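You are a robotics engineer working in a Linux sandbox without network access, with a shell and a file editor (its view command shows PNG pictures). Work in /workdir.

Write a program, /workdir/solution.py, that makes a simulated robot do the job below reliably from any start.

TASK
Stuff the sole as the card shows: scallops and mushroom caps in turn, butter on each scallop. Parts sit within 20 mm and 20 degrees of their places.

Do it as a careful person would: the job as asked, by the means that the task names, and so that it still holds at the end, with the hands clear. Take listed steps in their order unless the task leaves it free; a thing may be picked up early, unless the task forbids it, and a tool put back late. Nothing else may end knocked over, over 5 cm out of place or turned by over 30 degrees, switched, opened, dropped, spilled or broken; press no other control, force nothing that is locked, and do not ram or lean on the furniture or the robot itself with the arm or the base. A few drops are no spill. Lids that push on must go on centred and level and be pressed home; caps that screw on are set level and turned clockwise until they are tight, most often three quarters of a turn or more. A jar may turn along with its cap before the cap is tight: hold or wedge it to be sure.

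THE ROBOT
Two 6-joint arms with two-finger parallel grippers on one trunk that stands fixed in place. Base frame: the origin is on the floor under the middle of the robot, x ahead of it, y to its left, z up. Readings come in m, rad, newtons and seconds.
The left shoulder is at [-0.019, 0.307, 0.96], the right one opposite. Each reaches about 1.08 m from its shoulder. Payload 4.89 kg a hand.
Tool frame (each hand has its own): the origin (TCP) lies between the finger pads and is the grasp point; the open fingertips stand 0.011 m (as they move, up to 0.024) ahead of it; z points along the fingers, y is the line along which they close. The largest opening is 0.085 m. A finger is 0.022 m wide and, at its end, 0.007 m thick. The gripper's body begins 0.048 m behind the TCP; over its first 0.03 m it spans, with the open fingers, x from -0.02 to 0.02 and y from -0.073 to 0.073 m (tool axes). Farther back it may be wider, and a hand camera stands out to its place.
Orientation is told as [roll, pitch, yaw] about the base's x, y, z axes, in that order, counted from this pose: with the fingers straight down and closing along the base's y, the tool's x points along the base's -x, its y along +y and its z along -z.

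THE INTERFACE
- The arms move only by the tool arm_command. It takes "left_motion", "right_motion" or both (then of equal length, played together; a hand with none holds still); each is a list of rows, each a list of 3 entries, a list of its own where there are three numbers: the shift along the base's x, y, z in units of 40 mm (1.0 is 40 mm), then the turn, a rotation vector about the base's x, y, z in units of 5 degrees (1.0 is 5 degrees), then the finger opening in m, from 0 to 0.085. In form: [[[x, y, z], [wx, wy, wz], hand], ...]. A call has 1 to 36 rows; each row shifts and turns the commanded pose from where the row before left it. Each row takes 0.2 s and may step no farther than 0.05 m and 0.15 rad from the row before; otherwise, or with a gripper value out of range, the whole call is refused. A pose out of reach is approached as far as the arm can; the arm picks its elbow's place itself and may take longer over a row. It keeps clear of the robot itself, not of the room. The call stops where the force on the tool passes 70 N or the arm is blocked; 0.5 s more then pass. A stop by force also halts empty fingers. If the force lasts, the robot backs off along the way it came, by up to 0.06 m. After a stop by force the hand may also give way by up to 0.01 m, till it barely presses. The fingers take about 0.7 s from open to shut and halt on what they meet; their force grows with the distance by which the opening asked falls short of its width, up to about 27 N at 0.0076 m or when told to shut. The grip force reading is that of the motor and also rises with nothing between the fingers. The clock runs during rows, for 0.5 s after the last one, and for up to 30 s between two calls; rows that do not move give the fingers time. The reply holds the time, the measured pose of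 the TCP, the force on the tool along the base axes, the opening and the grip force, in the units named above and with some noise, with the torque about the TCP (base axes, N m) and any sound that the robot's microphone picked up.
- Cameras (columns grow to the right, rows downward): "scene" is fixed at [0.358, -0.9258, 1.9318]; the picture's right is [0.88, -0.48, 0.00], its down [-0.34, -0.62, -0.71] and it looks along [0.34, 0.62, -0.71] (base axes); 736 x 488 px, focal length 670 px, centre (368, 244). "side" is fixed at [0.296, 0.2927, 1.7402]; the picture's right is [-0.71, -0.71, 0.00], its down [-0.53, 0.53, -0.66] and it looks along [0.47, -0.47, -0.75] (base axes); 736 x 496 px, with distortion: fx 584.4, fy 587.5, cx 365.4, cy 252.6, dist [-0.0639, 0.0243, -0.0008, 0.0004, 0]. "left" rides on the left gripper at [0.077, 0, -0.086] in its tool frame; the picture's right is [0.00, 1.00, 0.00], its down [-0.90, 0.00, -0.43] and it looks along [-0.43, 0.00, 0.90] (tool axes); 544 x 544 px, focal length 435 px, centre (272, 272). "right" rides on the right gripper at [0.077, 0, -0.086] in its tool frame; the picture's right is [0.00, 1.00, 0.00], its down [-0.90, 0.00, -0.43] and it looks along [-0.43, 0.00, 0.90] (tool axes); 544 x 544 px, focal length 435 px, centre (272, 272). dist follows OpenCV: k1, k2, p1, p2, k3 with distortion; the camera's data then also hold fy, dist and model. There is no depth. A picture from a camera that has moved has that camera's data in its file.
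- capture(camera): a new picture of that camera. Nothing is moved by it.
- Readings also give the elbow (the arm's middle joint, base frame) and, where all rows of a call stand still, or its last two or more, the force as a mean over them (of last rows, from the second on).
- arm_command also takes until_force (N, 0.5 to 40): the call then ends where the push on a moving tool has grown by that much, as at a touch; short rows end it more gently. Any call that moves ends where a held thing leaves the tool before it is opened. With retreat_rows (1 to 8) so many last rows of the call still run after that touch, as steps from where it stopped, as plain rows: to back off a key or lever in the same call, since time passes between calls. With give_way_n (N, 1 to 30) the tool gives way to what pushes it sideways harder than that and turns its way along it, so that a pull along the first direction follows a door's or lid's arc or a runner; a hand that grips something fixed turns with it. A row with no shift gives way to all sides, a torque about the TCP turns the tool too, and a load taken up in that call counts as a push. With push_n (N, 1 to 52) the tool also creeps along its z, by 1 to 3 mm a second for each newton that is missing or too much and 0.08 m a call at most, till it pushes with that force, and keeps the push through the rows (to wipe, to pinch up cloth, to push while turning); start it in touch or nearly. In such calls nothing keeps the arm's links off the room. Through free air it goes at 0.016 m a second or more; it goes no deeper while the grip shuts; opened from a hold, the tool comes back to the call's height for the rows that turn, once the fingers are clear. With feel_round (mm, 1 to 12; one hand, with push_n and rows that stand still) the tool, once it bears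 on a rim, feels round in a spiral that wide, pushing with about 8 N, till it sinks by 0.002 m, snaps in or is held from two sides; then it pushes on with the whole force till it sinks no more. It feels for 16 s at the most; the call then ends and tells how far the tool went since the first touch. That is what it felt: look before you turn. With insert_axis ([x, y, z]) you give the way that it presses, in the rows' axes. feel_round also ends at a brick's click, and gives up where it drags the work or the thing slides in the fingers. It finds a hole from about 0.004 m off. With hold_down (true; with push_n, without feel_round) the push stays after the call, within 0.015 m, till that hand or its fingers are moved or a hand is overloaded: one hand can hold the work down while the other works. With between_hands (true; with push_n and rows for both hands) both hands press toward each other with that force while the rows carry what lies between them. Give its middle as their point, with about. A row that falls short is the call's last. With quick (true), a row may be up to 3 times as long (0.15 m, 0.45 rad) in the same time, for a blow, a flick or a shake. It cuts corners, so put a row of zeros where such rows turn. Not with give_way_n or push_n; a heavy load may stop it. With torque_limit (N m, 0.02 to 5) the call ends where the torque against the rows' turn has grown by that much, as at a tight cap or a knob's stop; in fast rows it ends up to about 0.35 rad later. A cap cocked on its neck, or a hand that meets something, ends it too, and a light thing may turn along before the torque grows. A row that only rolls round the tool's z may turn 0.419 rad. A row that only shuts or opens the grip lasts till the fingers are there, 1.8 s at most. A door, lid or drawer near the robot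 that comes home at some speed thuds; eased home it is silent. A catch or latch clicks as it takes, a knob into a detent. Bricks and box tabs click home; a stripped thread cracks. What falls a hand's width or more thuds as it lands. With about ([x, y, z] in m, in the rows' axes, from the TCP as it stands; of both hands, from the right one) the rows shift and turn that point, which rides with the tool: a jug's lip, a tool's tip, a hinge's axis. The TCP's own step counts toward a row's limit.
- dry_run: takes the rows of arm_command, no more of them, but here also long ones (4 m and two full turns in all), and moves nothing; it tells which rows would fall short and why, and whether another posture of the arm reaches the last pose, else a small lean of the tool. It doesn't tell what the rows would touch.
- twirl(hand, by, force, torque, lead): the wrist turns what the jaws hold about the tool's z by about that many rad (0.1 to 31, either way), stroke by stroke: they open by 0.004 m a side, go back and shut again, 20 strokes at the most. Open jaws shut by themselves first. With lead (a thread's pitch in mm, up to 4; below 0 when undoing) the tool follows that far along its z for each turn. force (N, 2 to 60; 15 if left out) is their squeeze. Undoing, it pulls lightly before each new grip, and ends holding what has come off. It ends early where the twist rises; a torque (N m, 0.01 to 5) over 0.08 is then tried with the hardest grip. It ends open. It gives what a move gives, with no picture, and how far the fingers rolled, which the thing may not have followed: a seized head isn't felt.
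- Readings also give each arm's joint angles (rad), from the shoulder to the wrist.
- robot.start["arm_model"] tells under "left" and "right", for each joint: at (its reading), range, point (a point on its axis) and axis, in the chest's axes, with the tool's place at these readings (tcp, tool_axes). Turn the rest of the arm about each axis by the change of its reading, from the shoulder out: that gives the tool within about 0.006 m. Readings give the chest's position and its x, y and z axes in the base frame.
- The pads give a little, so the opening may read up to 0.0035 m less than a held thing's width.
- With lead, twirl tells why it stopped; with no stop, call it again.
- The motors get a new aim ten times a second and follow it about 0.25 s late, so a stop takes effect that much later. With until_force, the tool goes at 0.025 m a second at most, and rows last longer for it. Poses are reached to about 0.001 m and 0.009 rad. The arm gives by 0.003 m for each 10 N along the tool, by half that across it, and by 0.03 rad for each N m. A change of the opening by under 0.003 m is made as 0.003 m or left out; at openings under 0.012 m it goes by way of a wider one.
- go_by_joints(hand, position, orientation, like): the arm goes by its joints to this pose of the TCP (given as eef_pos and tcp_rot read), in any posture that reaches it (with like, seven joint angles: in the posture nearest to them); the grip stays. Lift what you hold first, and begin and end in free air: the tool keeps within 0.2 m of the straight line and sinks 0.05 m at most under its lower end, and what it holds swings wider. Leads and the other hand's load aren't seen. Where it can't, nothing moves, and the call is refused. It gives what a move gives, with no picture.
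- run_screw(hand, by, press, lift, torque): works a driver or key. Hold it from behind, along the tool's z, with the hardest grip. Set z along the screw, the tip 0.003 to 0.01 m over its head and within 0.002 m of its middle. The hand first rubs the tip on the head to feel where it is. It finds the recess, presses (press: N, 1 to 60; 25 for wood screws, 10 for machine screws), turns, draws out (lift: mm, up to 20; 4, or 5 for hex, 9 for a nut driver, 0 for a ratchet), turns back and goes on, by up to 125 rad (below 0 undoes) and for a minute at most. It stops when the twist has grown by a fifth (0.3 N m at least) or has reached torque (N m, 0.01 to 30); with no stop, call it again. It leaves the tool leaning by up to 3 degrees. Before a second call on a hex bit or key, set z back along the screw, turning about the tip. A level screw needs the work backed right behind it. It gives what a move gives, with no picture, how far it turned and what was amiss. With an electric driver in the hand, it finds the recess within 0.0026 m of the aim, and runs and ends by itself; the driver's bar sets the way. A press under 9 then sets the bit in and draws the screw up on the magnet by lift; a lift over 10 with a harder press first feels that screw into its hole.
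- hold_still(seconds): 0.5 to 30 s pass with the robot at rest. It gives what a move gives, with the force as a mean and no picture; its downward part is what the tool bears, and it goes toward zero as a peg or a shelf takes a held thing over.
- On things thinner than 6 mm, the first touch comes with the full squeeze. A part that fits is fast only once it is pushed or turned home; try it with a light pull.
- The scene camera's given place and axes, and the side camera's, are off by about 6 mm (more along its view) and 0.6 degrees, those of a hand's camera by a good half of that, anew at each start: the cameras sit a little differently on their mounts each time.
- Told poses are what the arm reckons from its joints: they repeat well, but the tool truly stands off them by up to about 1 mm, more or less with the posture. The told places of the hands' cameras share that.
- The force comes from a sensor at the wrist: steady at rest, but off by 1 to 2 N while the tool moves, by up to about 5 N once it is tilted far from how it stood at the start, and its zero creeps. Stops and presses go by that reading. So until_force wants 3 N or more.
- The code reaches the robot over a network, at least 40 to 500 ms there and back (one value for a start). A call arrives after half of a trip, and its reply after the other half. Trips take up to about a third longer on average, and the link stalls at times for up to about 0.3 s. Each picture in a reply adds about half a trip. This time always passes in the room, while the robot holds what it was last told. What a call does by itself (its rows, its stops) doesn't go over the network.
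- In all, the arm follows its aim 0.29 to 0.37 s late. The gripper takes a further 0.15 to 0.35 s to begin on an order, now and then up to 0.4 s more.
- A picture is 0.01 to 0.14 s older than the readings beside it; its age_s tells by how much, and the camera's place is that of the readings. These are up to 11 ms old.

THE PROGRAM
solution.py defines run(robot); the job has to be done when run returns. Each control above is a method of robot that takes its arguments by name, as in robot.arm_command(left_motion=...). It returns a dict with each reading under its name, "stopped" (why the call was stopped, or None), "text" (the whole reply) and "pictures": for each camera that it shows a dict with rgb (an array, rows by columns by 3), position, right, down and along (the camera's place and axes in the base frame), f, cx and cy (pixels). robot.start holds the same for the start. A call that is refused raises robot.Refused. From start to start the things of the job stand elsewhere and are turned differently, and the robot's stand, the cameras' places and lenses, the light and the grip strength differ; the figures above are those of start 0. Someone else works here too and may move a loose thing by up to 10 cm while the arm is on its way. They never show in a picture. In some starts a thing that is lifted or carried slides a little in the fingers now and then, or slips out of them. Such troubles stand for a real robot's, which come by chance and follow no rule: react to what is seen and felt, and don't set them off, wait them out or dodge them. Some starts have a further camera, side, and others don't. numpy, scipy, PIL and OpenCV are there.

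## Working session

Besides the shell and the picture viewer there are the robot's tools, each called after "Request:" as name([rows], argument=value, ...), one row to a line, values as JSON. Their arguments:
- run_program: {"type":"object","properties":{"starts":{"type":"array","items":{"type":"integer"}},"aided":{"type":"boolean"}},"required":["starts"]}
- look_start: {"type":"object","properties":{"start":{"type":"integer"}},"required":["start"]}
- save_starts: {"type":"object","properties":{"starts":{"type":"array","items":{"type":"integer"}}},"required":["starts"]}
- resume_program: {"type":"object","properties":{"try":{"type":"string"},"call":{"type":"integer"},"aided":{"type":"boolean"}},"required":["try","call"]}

Start 0 reads:
t: 0.0
left_eef_pos: [0.3877, 0.0294, 1.186]
left_tcp_rot: [0.0, -0.002, 0.0]
left_wrist_force: [0.0, 0.0, 0.0]
left_moment: [0.0, 0.0, 0.0]
left_opening: 0.0851
left_grasp_force: 0.1
left_joint angles: [0.607, 0.003, 0.0, 1.457, 1.463, 1.571, 0.607]
left_elbow: [0.058, 0.413, 1.3851]
right_eef_pos: [0.4467, -0.4381, 1.2029]
right_tcp_rot: [-0.002, -0.002, -0.002]
right_wrist_force: [0.0, 0.0, 0.0]
right_moment: [0.0, 0.0, 0.0]
right_opening: 0.0851
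right_grasp_force: 0.0
right_joint angles: [-0.4, -0.29, 0.0, 1.662, 1.374, 1.573, -0.398]
right_elbow: [-0.0491, -0.3661, 1.3671]
chest position: [-0.0001, -0.0002, 0.9601]
chest axes: [[1.0, 0.0, 0.0], [0.0, 1.0, 0.0], [0.0, 0.0, 1.0]]
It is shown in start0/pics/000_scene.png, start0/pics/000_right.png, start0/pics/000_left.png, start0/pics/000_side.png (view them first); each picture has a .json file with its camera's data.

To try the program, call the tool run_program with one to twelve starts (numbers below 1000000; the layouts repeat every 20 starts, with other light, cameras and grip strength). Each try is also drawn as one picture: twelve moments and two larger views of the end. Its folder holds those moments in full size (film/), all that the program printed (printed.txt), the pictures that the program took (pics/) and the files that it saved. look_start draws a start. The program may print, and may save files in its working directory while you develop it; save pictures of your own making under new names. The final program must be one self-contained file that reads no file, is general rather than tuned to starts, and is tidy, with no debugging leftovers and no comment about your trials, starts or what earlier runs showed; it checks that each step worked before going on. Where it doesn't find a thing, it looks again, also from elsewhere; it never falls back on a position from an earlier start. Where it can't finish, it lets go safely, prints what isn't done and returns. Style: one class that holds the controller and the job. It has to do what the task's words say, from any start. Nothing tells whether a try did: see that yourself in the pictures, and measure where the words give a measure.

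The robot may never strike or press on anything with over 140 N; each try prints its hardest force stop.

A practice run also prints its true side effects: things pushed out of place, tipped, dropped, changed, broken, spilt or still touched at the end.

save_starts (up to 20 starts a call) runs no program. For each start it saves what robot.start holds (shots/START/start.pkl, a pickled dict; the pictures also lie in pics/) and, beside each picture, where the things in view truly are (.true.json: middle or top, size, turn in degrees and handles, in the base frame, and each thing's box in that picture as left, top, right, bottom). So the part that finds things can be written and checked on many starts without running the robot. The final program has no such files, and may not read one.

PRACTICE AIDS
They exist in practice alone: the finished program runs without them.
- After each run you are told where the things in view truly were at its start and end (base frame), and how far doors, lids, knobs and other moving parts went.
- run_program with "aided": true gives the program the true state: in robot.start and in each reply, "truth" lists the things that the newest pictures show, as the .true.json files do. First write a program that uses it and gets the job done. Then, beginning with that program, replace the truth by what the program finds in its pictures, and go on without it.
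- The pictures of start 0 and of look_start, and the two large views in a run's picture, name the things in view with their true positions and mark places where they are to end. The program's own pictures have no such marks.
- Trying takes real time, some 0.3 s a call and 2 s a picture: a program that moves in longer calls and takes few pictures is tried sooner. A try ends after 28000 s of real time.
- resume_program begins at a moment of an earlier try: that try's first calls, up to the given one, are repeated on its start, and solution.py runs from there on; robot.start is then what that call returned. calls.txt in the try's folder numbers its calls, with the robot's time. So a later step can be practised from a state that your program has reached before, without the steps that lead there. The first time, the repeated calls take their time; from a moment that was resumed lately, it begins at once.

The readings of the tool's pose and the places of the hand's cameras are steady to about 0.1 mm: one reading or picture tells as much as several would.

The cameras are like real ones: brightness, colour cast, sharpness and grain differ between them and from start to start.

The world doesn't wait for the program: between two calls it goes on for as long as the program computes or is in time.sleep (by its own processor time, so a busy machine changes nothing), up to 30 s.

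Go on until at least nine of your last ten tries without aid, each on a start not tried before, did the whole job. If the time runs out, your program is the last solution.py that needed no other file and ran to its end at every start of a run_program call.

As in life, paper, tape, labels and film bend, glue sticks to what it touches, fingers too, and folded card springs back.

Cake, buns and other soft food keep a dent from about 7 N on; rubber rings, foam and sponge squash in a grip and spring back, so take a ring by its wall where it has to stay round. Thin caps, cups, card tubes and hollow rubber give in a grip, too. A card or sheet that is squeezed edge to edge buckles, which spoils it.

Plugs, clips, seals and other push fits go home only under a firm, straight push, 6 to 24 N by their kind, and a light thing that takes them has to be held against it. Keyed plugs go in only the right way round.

```bash
cd /workdir; ls -laR . | head -50; cat start0/pics/*.json; nproc; python3 --version
```

```text
.:
total 16
drwxr-xr-x  4 agent agent 4096 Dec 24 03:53 .
drwxr-xr-x 22 root  root  4096 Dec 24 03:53 ..
drwxr-xr-x  2 agent agent 4096 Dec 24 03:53 pics
drwxr-xr-x  3 agent agent 4096 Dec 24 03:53 start0

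./pics:
total 8
drwxr-xr-x 2 agent agent 4096 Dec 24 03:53 .
drwxr-xr-x 4 agent agent 4096 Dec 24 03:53 ..

./start0:
total 12
drwxr-xr-x 3 agent agent 4096 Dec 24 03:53 .
drwxr-xr-x 4 agent agent 4096 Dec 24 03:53 ..
drwxr-xr-x 2 agent agent 4096 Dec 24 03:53 pics

./start0/pics:
total 1916
drwxr-xr-x 2 agent agent   4096 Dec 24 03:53 .
drwxr-xr-x 3 agent agent   4096 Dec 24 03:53 ..
-rw-r--r-- 1 agent agent    196 Jan  1  1970 000_left.json
-rw-r--r-- 1 agent agent 438657 Jan  1  1970 000_left.png
-rw-r--r-- 1 agent agent    195 Jan  1  1970 000_right.json
-rw-r--r-- 1 agent agent 368962 Jan  1  1970 000_right.png
-rw-r--r-- 1 agent agent    197 Jan  1  1970 000_scene.json
-rw-r--r-- 1 agent agent 587787 Jan  1  1970 000_scene.png
-rw-r--r-- 1 agent agent    275 Jan  1  1970 000_side.json
-rw-r--r-- 1 agent agent 531039 Jan  1  1970 000_side.png
{"position": [0.3107, 0.0293, 1.2722], "right": [-0.0011, 1.0, -0.0009], "down": [0.9023, 0.0013, 0.4312], "along": [0.4312, -0.0003, -0.9023], "f": 434.6, "cx": 272.0, "cy": 272.0, "age_s": 0.05}{"position": [0.3701, -0.4372, 1.29], "right": [0.0008, 1.0, -0.0021], "down": [0.9022, 0.0001, 0.4313], "along": [0.4313, -0.0023, -0.9022], "f": 434.6, "cx": 272.0, "cy": 272.0, "age_s": 0.033}{"position": [0.358, -0.9258, 1.9318], "right": [0.8756, -0.4831, 0.0], "down": [-0.341, -0.6179, -0.7084], "along": [0.3423, 0.6203, -0.7058], "f": 670.4, "cx": 368.0, "cy": 244.0, "age_s": 0.088}{"position": [0.296, 0.2927, 1.7402], "right": [-0.7052, -0.709, 0.0], "down": [-0.532, 0.5291, -0.6611], "along": [0.4688, -0.4662, -0.7503], "f": 584.4, "cx": 365.4, "cy": 252.6, "fy": 587.5, "dist": [-0.0639, 0.0243, -0.0008, 0.0004, 0], "model": "radial", "age_s": 0.111}2
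Python 3.13.15
```

View /workdir/start0/pics/000_scene.png

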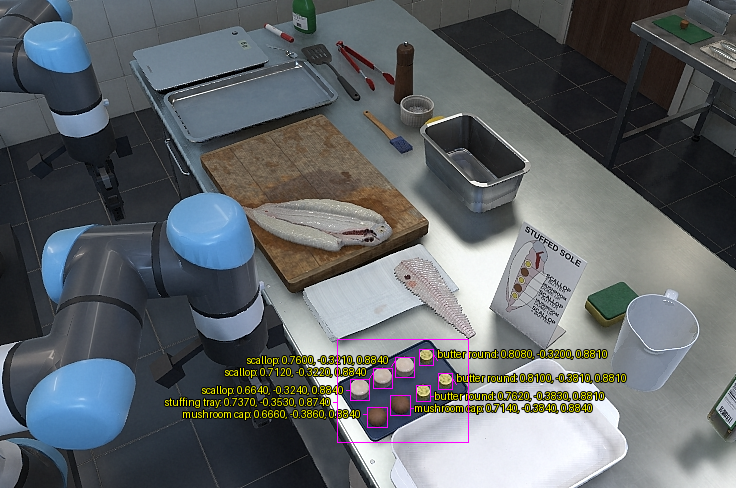

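View /workdir/start0/pics/000_right.png

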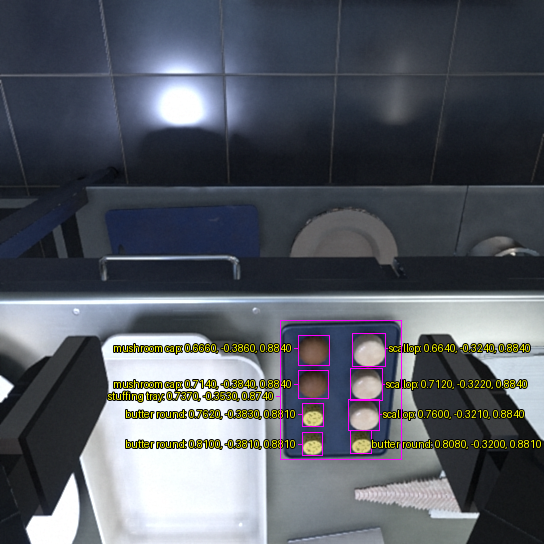

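View /workdir/start0/pics/000_left.png

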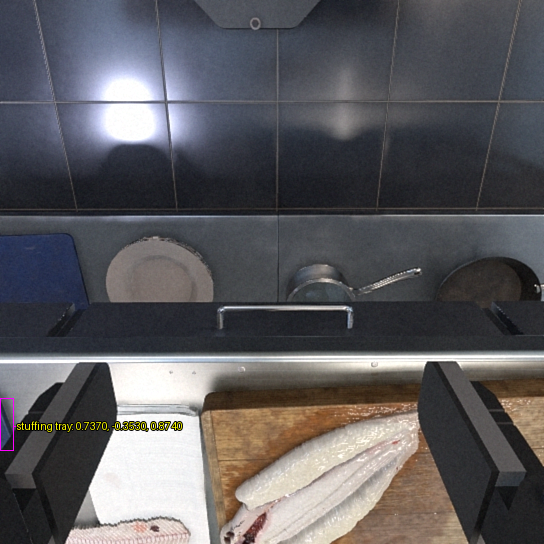

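View /workdir/start0/pics/000_side.png

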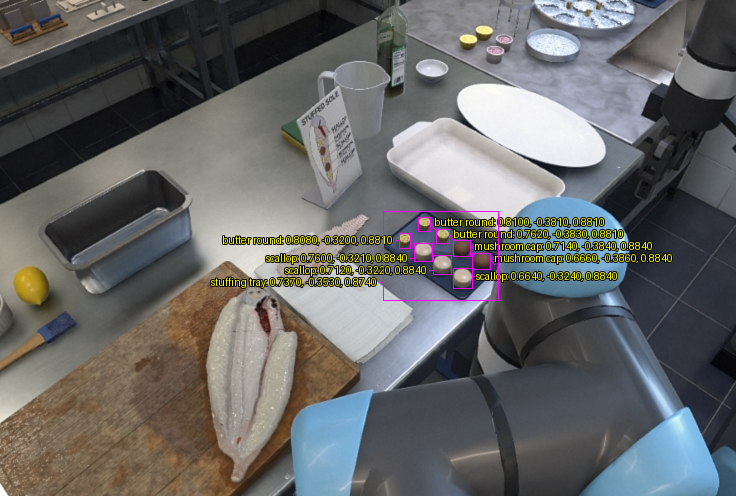

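Request:
save_starts(starts=[0,1,2,3,4,5,6,7,8,9,10,11,12,13,14,15,16,17,18,19])

```text
shots/0: start.pkl, pics/000_scene.true.json, pics/000_right.true.json, pics/000_left.true.json, pics/000_side.true.json
shots/1: start.pkl, pics/000_scene.true.json, pics/000_right.true.json, pics/000_left.true.json, pics/000_side.true.json
shots/2: start.pkl, pics/000_scene.true.json, pics/000_right.true.json, pics/000_left.true.json, pics/000_side.true.json
shots/3: start.pkl, pics/000_scene.true.json, pics/000_right.true.json, pics/000_left.true.json, pics/000_side.true.json
shots/4: start.pkl, pics/000_scene.true.json, pics/000_right.true.json, pics/000_left.true.json, pics/000_side.true.json
shots/5: start.pkl, pics/000_scene.true.json, pics/000_right.true.json, pics/000_left.true.json, pics/000_side.true.json
shots/6: start.pkl, pics/000_scene.true.json, pics/000_right.true.json, pics/000_left.true.json, pics/000_side.true.json
shots/7: start.pkl, pics/000_scene.true.json, pics/000_right.true.json, pics/000_left.true.json, pics/000_side.true.json
shots/8: start.pkl, pics/000_scene.true.json, pics/000_right.true.json, pics/000_left.true.json, pics/000_side.true.json
shots/9: start.pkl, pics/000_scene.true.json, pics/000_right.true.json, pics/000_left.true.json, pics/000_side.true.json
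shots/10: start.pkl, pics/000_scene.true.json, pics/000_right.true.json, pics/000_left.true.json, pics/000_side.true.json
shots/11: start.pkl, pics/000_scene.true.json, pics/000_right.true.json, pics/000_left.true.json, pics/000_side.true.json
shots/12: start.pkl, pics/000_scene.true.json, pics/000_right.true.json, pics/000_left.true.json, pics/000_side.true.json
shots/13: start.pkl, pics/000_scene.true.json, pics/000_right.true.json, pics/000_left.true.json, pics/000_side.true.json
shots/14: start.pkl, pics/000_scene.true.json, pics/000_right.true.json, pics/000_left.true.json, pics/000_side.true.json
shots/15: start.pkl, pics/000_scene.true.json, pics/000_right.true.json, pics/000_left.true.json, pics/000_side.true.json
shots/16: start.pkl, pics/000_scene.true.json, pics/000_right.true.json, pics/000_left.true.json, pics/000_side.true.json
shots/17: start.pkl, pics/000_scene.true.json, pics/000_right.true.json, pics/000_left.true.json, pics/000_side.true.json
shots/18: start.pkl, pics/000_scene.true.json, pics/000_right.true.json, pics/000_left.true.json, pics/000_side.true.json
shots/19: start.pkl, pics/000_scene.true.json, pics/000_right.true.json, pics/000_left.true.json, pics/000_side.true.json
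```

```bash
cd /workdir; python3 -c "
from PIL import Image
im=Image.open('start0/pics/000_scene.png').crop((470,210,610,360)).resize((980,1050),Image.LANCZOS); im.save('/tmp/card.png')"
```

```text
(no output)
```

View /tmp/card.png

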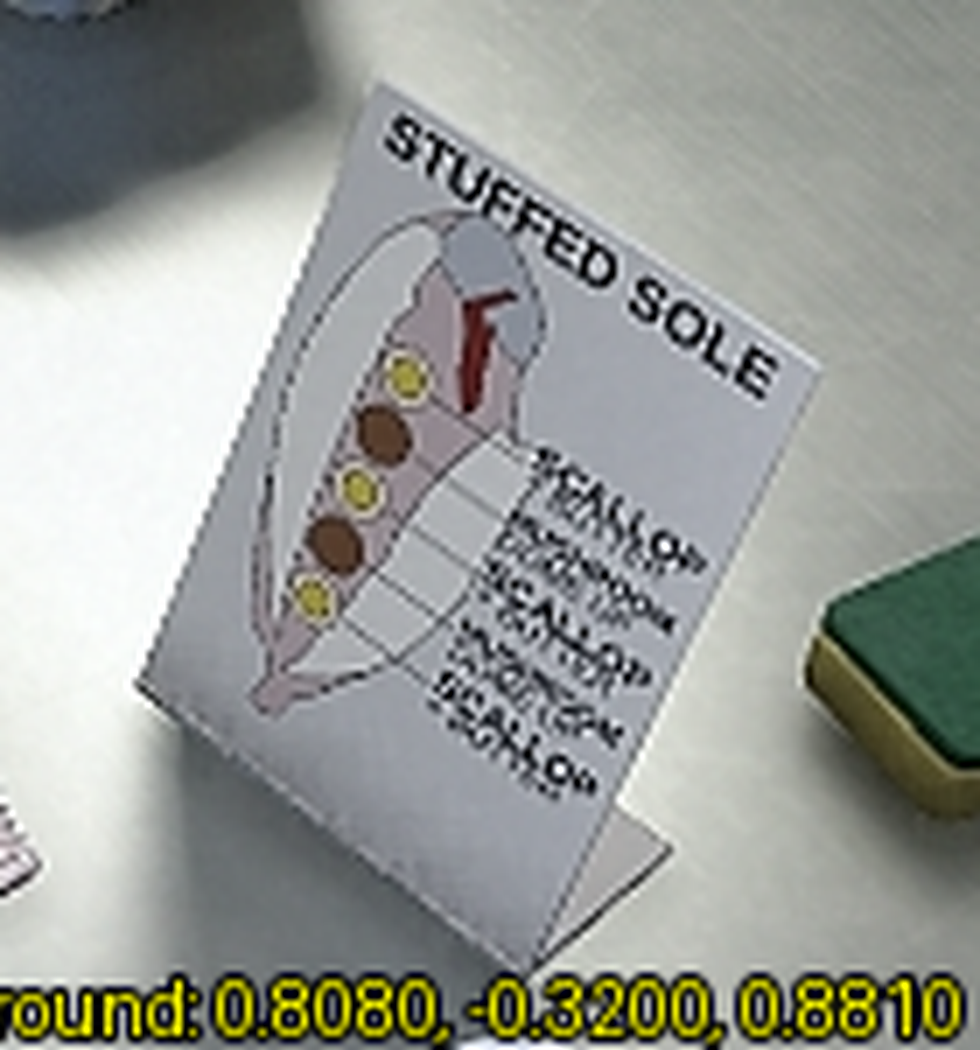

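```bash
cd /workdir; ls shots/0 shots/0/pics; cat shots/0/pics/000_scene.true.json; echo; cat shots/0/pics/000_left.true.json; python3 -c "
import pickle
d=pickle.load(open('shots/0/start.pkl','rb'))
for k,v in d.items():
    if k=='pictures':
        for c,p in v.items(): print(c,{a:(b if a!='rgb' else b.shape) for a,b in p.items()})
    else: print(k,v)
"
```

```text
shots/0:
pics
start.pkl

shots/0/pics:
000_left.json
000_left.png
000_left.true.json
000_right.json
000_right.png
000_right.true.json
000_scene.json
000_scene.png
000_scene.true.json
000_side.json
000_side.png
000_side.true.json
{"time_s": 0.0, "things": [{"name": "scallop", "centre": [0.664, -0.324, 0.884], "size": [0.034, 0.034, 0.021], "yaw": -88.0, "tilt": 0, "foot_top_z": [0.874, 0.895], "box": [350, 379, 369, 400]}, {"name": "mushroom cap", "centre": [0.666, -0.386, 0.884], "size": [0.034, 0.034, 0.021], "yaw": -88.0, "tilt": 0, "foot_top_z": [0.874, 0.895], "box": [367, 407, 387, 427]}, {"name": "scallop", "centre": [0.712, -0.322, 0.884], "size": [0.034, 0.034, 0.021], "yaw": -88.0, "tilt": 0, "foot_top_z": [0.874, 0.895], "box": [373, 368, 392, 388]}, {"name": "mushroom cap", "centre": [0.714, -0.384, 0.884], "size": [0.034, 0.034, 0.021], "yaw": -88.0, "tilt": 0, "foot_top_z": [0.874, 0.895], "box": [390, 395, 410, 415]}, {"name": "scallop", "centre": [0.76, -0.321, 0.884], "size": [0.034, 0.034, 0.021], "yaw": -88.0, "tilt": 0, "foot_top_z": [0.874, 0.895], "box": [395, 357, 414, 377]}, {"name": "butter round", "centre": [0.762, -0.383, 0.881], "size": [0.024, 0.024, 0.015], "yaw": -88.0, "tilt": 0, "foot_top_z": [0.874, 0.889], "box": [416, 385, 430, 401]}, {"name": "butter round", "centre": [0.808, -0.32, 0.881], "size": [0.024, 0.024, 0.015], "yaw": -88.0, "tilt": 0, "foot_top_z": [0.874, 0.889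], "box": [419, 349, 433, 365]}, {"name": "butter round", "centre": [0.81, -0.381, 0.881], "size": [0.024, 0.024, 0.015], "yaw": -88.0, "tilt": 0, "foot_top_z": [0.874, 0.889], "box": [438, 373, 452, 389]}, {"name": "stuffing tray", "centre": [0.737, -0.353, 0.874], "size": [0.136, 0.206, 0.009], "yaw": -88.0, "tilt": 0, "foot_top_z": [0.87, 0.879], "box": [337, 339, 468, 442]}]}
{"time_s": 0.0, "things": [{"name": "scallop", "centre": [0.664, -0.324, 0.884], "size": [0.034, 0.034, 0.021], "yaw": -88.0, "tilt": 0, "foot_top_z": [0.874, 0.895]}, {"name": "mushroom cap", "centre": [0.666, -0.386, 0.884], "size": [0.034, 0.034, 0.021], "yaw": -88.0, "tilt": 0, "foot_top_z": [0.874, 0.895]}, {"name": "scallop", "centre": [0.712, -0.322, 0.884], "size": [0.034, 0.034, 0.021], "yaw": -88.0, "tilt": 0, "foot_top_z": [0.874, 0.895]}, {"name": "mushroom cap", "centre": [0.714, -0.384, 0.884], "size": [0.034, 0.034, 0.021], "yaw": -88.0, "tilt": 0, "foot_top_z": [0.874, 0.895]}, {"name": "scallop", "centre": [0.76, -0.321, 0.884], "size": [0.034, 0.034, 0.021], "yaw": -88.0, "tilt": 0, "foot_top_z": [0.874, 0.895]}, {"name": "butter round", "centre": [0.762, -0.383, 0.881], "size": [0.024, 0.024, 0.015], "yaw": -88.0, "tilt": 0, "foot_top_z": [0.874, 0.889]}, {"name": "butter round", "centre": [0.808, -0.32, 0.881], "size": [0.024, 0.024, 0.015], "yaw": -88.0, "tilt": 0, "foot_top_z": [0.874, 0.889]}, {"name": "butter round", "centre": [0.81, -0.381, 0.881], "size": [0.024, 0.024, 0.015], "yaw": -88.0, "tilt": 0, "foot_top_z": [0.874, 0.889]}, {"name": "stuffing tray", "centre": [0.737, -0.353, 0.874], "size": [0.136, 0.206, 0.009], "yaw": -88.0, "tilt": 0, "foot_top_z": [0.87, 0.879], "box": [0, 398, 13, 450]}]}stopped None
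text t: 0.0
left_eef_pos: [0.3877, 0.0294, 1.186]
left_tcp_rot: [0.0, -0.002, 0.0]
left_wrist_force: [0.0, 0.0, 0.0]
left_moment: [0.0, 0.0, 0.0]
left_opening: 0.0851
left_grasp_force: 0.1
left_joint angles: [0.607, 0.003, 0.0, 1.457, 1.463, 1.571, 0.607]
left_elbow: [0.058, 0.413, 1.3851]
right_eef_pos: [0.4467, -0.4381, 1.2029]
right_tcp_rot: [-0.002, -0.002, -0.002]
right_wrist_force: [0.0, 0.0, 0.0]
right_moment: [0.0, 0.0, 0.0]
right_opening: 0.0851
right_grasp_force: 0.0
right_joint angles: [-0.4, -0.29, 0.0, 1.662, 1.374, 1.573, -0.398]
right_elbow: [-0.0491, -0.3661, 1.3671]
chest position: [-0.0001, -0.0002, 0.9601]
chest axes: [[1.0, 0.0, 0.0], [0.0, 1.0, 0.0], [0.0, 0.0, 1.0]]
t 0.0
left_eef_pos [0.3877, 0.0294, 1.186]
left_tcp_rot [0.0, -0.002, 0.0]
left_wrist_force [0.0, 0.0, 0.0]
left_moment [0.0, 0.0, 0.0]
left_opening 0.0851
left_grasp_force 0.1
left_joint angles [0.607, 0.003, 0.0, 1.457, 1.463, 1.571, 0.607]
left_elbow [0.058, 0.413, 1.3851]
right_eef_pos [0.4467, -0.4381, 1.2029]
right_tcp_rot [-0.002, -0.002, -0.002]
right_wrist_force [0.0, 0.0, 0.0]
right_moment [0.0, 0.0, 0.0]
right_opening 0.0851
right_grasp_force 0.0
right_joint angles [-0.4, -0.29, 0.0, 1.662, 1.374, 1.573, -0.398]
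right_elbow [-0.0491, -0.3661, 1.3671]
chest position [-0.0001, -0.0002, 0.9601]
chest axes [[1.0, 0.0, 0.0], [0.0, 1.0, 0.0], [0.0, 0.0, 1.0]]
scene {'position': array([ 0.358 , -0.9258,  1.9318]), 'right': array([ 0.8756, -0.4831,  0.    ]), 'down': array([-0.341 , -0.6179, -0.7084]), 'along': array([ 0.3423,  0.6203, -0.7058]), 'f': 670.4, 'cx': 368.0, 'cy': 244.0, 'age_s': 0.088, 'rgb': (488, 736, 3)}
right {'position': array([ 0.3701, -0.4372,  1.29  ]), 'right': array([ 8.0e-04,  1.0e+00, -2.1e-03]), 'down': array([9.022e-01, 1.000e-04, 4.313e-01]), 'along': array([ 0.4313, -0.0023, -0.9022]), 'f': 434.6, 'cx': 272.0, 'cy': 272.0, 'age_s': 0.033, 'rgb': (544, 544, 3)}
left {'position': array([0.3107, 0.0293, 1.2722]), 'right': array([-1.1e-03,  1.0e+00, -9.0e-04]), 'down': array([0.9023, 0.0013, 0.4312]), 'along': array([ 4.312e-01, -3.000e-04, -9.023e-01]), 'f': 434.6, 'cx': 272.0, 'cy': 272.0, 'age_s': 0.05, 'rgb': (544, 544, 3)}
side {'position': array([0.296 , 0.2927, 1.7402]), 'right': array([-0.7052, -0.709 ,  0.    ]), 'down': array([-0.532 ,  0.5291, -0.6611]), 'along': array([ 0.4688, -0.4662, -0.7503]), 'f': 584.4, 'cx': 365.4, 'cy': 252.6, 'fy': 587.5, 'dist': array([-0.0639,  0.0243, -0.0008,  0.0004,  0.    ]), 'model': 'radial', 'age_s': 0.111, 'rgb': (496, 736, 3)}
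arm_model {'left': {'at': [0.60668, 0.00436, 0.0, 1.45683, 1.46241, 1.5708, 0.60737], 'range': [[-2.96706, 2.96706], [-1.65806, 1.95477], [0.0, 0.0], [0.03491, 2.86234], [-1.15192, 4.76475], [-2.96706, 2.96706], [-3.05433, 3.05433]], 'point': [[0.06, 0.42, 0.0], [-0.0187, 0.3066, 0.0], [-0.0187, 0.3066, 0.0], [0.0575, 0.4132, 0.425], [0.3776, 0.1911, 0.4679], [0.3052, 0.0867, 0.4679], [0.3875, 0.0296, 0.368]], 'axis': [[0.0, 0.0, -1.0], [0.5701, 0.8216, 0.0], [0.0, 0.0, 0.0], [0.5701, 0.8216, 0.0], [-0.5701, -0.8216, 0.0], [0.8216, -0.5701, 0.0013], [-0.0011, 0.0007, 1.0]], 'slides': [False, False, False, False, False, False, False], 'tcp': [0.3876, 0.0295, 0.226], 'tool_axes': [[-1.0, -0.0007, -0.0011], [-0.0007, 1.0, -0.0007], [0.0011, -0.0007, -1.0]]}, 'right': {'at': [-0.39898, -0.2892, 0.0, 1.6612, 1.37392, 1.57184, -0.39776], 'range': [[-2.96706, 2.96706], [-1.65806, 1.95477], [0.0, 0.0], [0.03491, 2.86234], [-1.15192, 4.76475], [-2.96706, 2.96706], [-3.05433, 3.05433]], 'point': [[0.06, -0.42, 0.0], [0.1136, -0.2928, 0.0], [0.1136, -0.2928, 0.0], [-0.049, -0.3665, 0.4073], [0.3051, -0.5157, 0.4848], [0.3544, -0.3987, 0.4848], [0.4467, -0.4377, 0.385]], 'axis': [[0.0, 0.0, 1.0], [0.3884, 0.9215, 0.0], [0.0, 0.0, 0.0], [0.3884, 0.9215, 0.0], [-0.3884, -0.9215, 0.0], [-0.9215, 0.3884, -0.002], [0.0014, -0.0017, -1.0]], 'slides': [False, False, False, False, False, False, False], 'tcp': [0.4469, -0.4379, 0.2429], 'tool_axes': [[-1.0, 0.0011, -0.0014], [0.0011, 1.0, -0.0017], [0.0014, -0.0017, -1.0]]}}
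```

```bash
cd /workdir; python3 -c "
import pickle, numpy as np
from PIL import Image
for g in range(4):
    W=Image.new('RGB',(736*2,488*3))
    for i in range(5):
        d=pickle.load(open(f'shots/{g*5+i}/start.pkl','rb'))
        print(g*5+i,list(d['pictures']),d['pictures']['scene']['rgb'].shape,d['pictures']['scene']['position'],d['left_eef_pos'],d['right_eef_pos'],d['chest position'])
        W.paste(Image.fromarray(d['pictures']['scene']['rgb']),((i%2)*736,(i//2)*488))
    W.save(f'/tmp/m{g}.png')
"
```

```text
0 ['scene', 'right', 'left', 'side'] (488, 736, 3) [ 0.358  -0.9258  1.9318] [0.3877, 0.0294, 1.186] [0.4467, -0.4381, 1.2029] [-0.0001, -0.0002, 0.9601]
1 ['scene', 'right', 'left', 'side'] (488, 736, 3) [0.4407 0.6245 1.5778] [0.5346, 0.1704, 1.1523] [0.5872, -0.3751, 1.1347] [-0.0002, -0.0, 0.9601]
2 ['scene', 'right', 'left', 'side'] (488, 736, 3) [ 0.4144 -0.9096  2.0043] [0.3881, 0.0124, 1.2268] [0.5731, -0.4462, 1.202] [0.0, -0.0001, 0.9601]
3 ['scene', 'right', 'left', 'side'] (488, 736, 3) [-0.0324 -0.7822  1.6986] [0.4641, 0.0964, 1.1504] [0.5737, -0.2933, 1.1619] [-0.0001, -0.0002, 0.9601]
4 ['scene', 'right', 'left', 'side'] (488, 736, 3) [ 0.6992 -0.7262  1.5447] [0.5283, 0.1861, 1.1982] [0.4934, -0.266, 1.1817] [-0.0, 0.0001, 0.9599]
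5 ['scene', 'right', 'left', 'side'] (488, 736, 3) [0.5394 0.398  1.7848] [0.5375, 0.1613, 1.14] [0.5751, -0.3442, 1.1492] [0.0, 0.0001, 0.9601]
6 ['scene', 'right', 'left', 'side'] (488, 736, 3) [-0.026   0.2989  1.9833] [0.3862, 0.0421, 1.2037] [0.5229, -0.5355, 1.1664] [-0.0001, 0.0001, 0.9599]
7 ['scene', 'right', 'left', 'side'] (488, 736, 3) [ 0.5648 -0.4841  1.7869] [0.5513, 0.1005, 1.1182] [0.5009, -0.2521, 1.1811] [0.0001, 0.0, 0.96]
8 ['scene', 'right', 'left', 'side'] (488, 736, 3) [0.4839 0.6871 1.5608] [0.4476, 0.1571, 1.2029] [0.5356, -0.3217, 1.1389] [0.0001, 0.0001, 0.9599]
9 ['scene', 'right', 'left', 'side'] (488, 736, 3) [0.6588 0.6505 1.552 ] [0.4724, 0.0448, 1.1264] [0.4711, -0.4171, 1.1803] [0.0, -0.0001, 0.96]
10 ['scene', 'right', 'left', 'side'] (488, 736, 3) [0.3875 0.3359 1.7111] [0.3872, 0.0274, 1.2116] [0.5918, -0.526, 1.17] [0.0001, -0.0, 0.9601]
11 ['scene', 'right', 'left', 'side'] (488, 736, 3) [ 0.524  -0.6588  1.6645] [0.4649, 0.0903, 1.1789] [0.4627, -0.3165, 1.2225] [0.0002, 0.0, 0.9602]
12 ['scene', 'right', 'left', 'side'] (488, 736, 3) [ 0.543  -0.871   1.5292] [0.4742, 0.0107, 1.1299] [0.5028, -0.4248, 1.1791] [-0.0001, -0.0001, 0.9601]
13 ['scene', 'right', 'left', 'side'] (488, 736, 3) [ 0.771  -0.8622  1.546 ] [0.4684, 0.0727, 1.1954] [0.4399, -0.4474, 1.1674] [0.0001, -0.0002, 0.9601]
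14 ['scene', 'right', 'left', 'side'] (488, 736, 3) [0.4123 0.5814 1.7198] [0.3786, 0.084, 1.2249] [0.5092, -0.3114, 1.2189] [-0.0001, -0.0001, 0.9599]
15 ['scene', 'right', 'left', 'side'] (488, 736, 3) [0.8407 0.7057 1.5077] [0.3876, 0.0225, 1.2047] [0.5405, -0.4538, 1.1938] [0.0, -0.0001, 0.9603]
16 ['scene', 'right', 'left', 'side'] (488, 736, 3) [ 0.5848 -0.7549  1.723 ] [0.4741, -0.0168, 1.1405] [0.4257, -0.3652, 1.2205] [0.0001, 0.0001, 0.96]
17 ['scene', 'right', 'left', 'side'] (488, 736, 3) [ 0.5404 -1.1563  1.7876] [0.3809, 0.0719, 1.2194] [0.6116, -0.517, 1.1311] [0.0, 0.0001, 0.96]
18 ['scene', 'right', 'left', 'side'] (488, 736, 3) [ 0.6916 -0.7625  1.6551] [0.4729, 0.0386, 1.1732] [0.4354, -0.3527, 1.1676] [0.0003, 0.0001, 0.9601]
19 ['scene', 'right', 'left', 'side'] (488, 736, 3) [ 0.647  -0.6543  1.7989] [0.3856, 0.042, 1.2246] [0.5627, -0.4773, 1.2047] [-0.0001, 0.0001, 0.9599]
```

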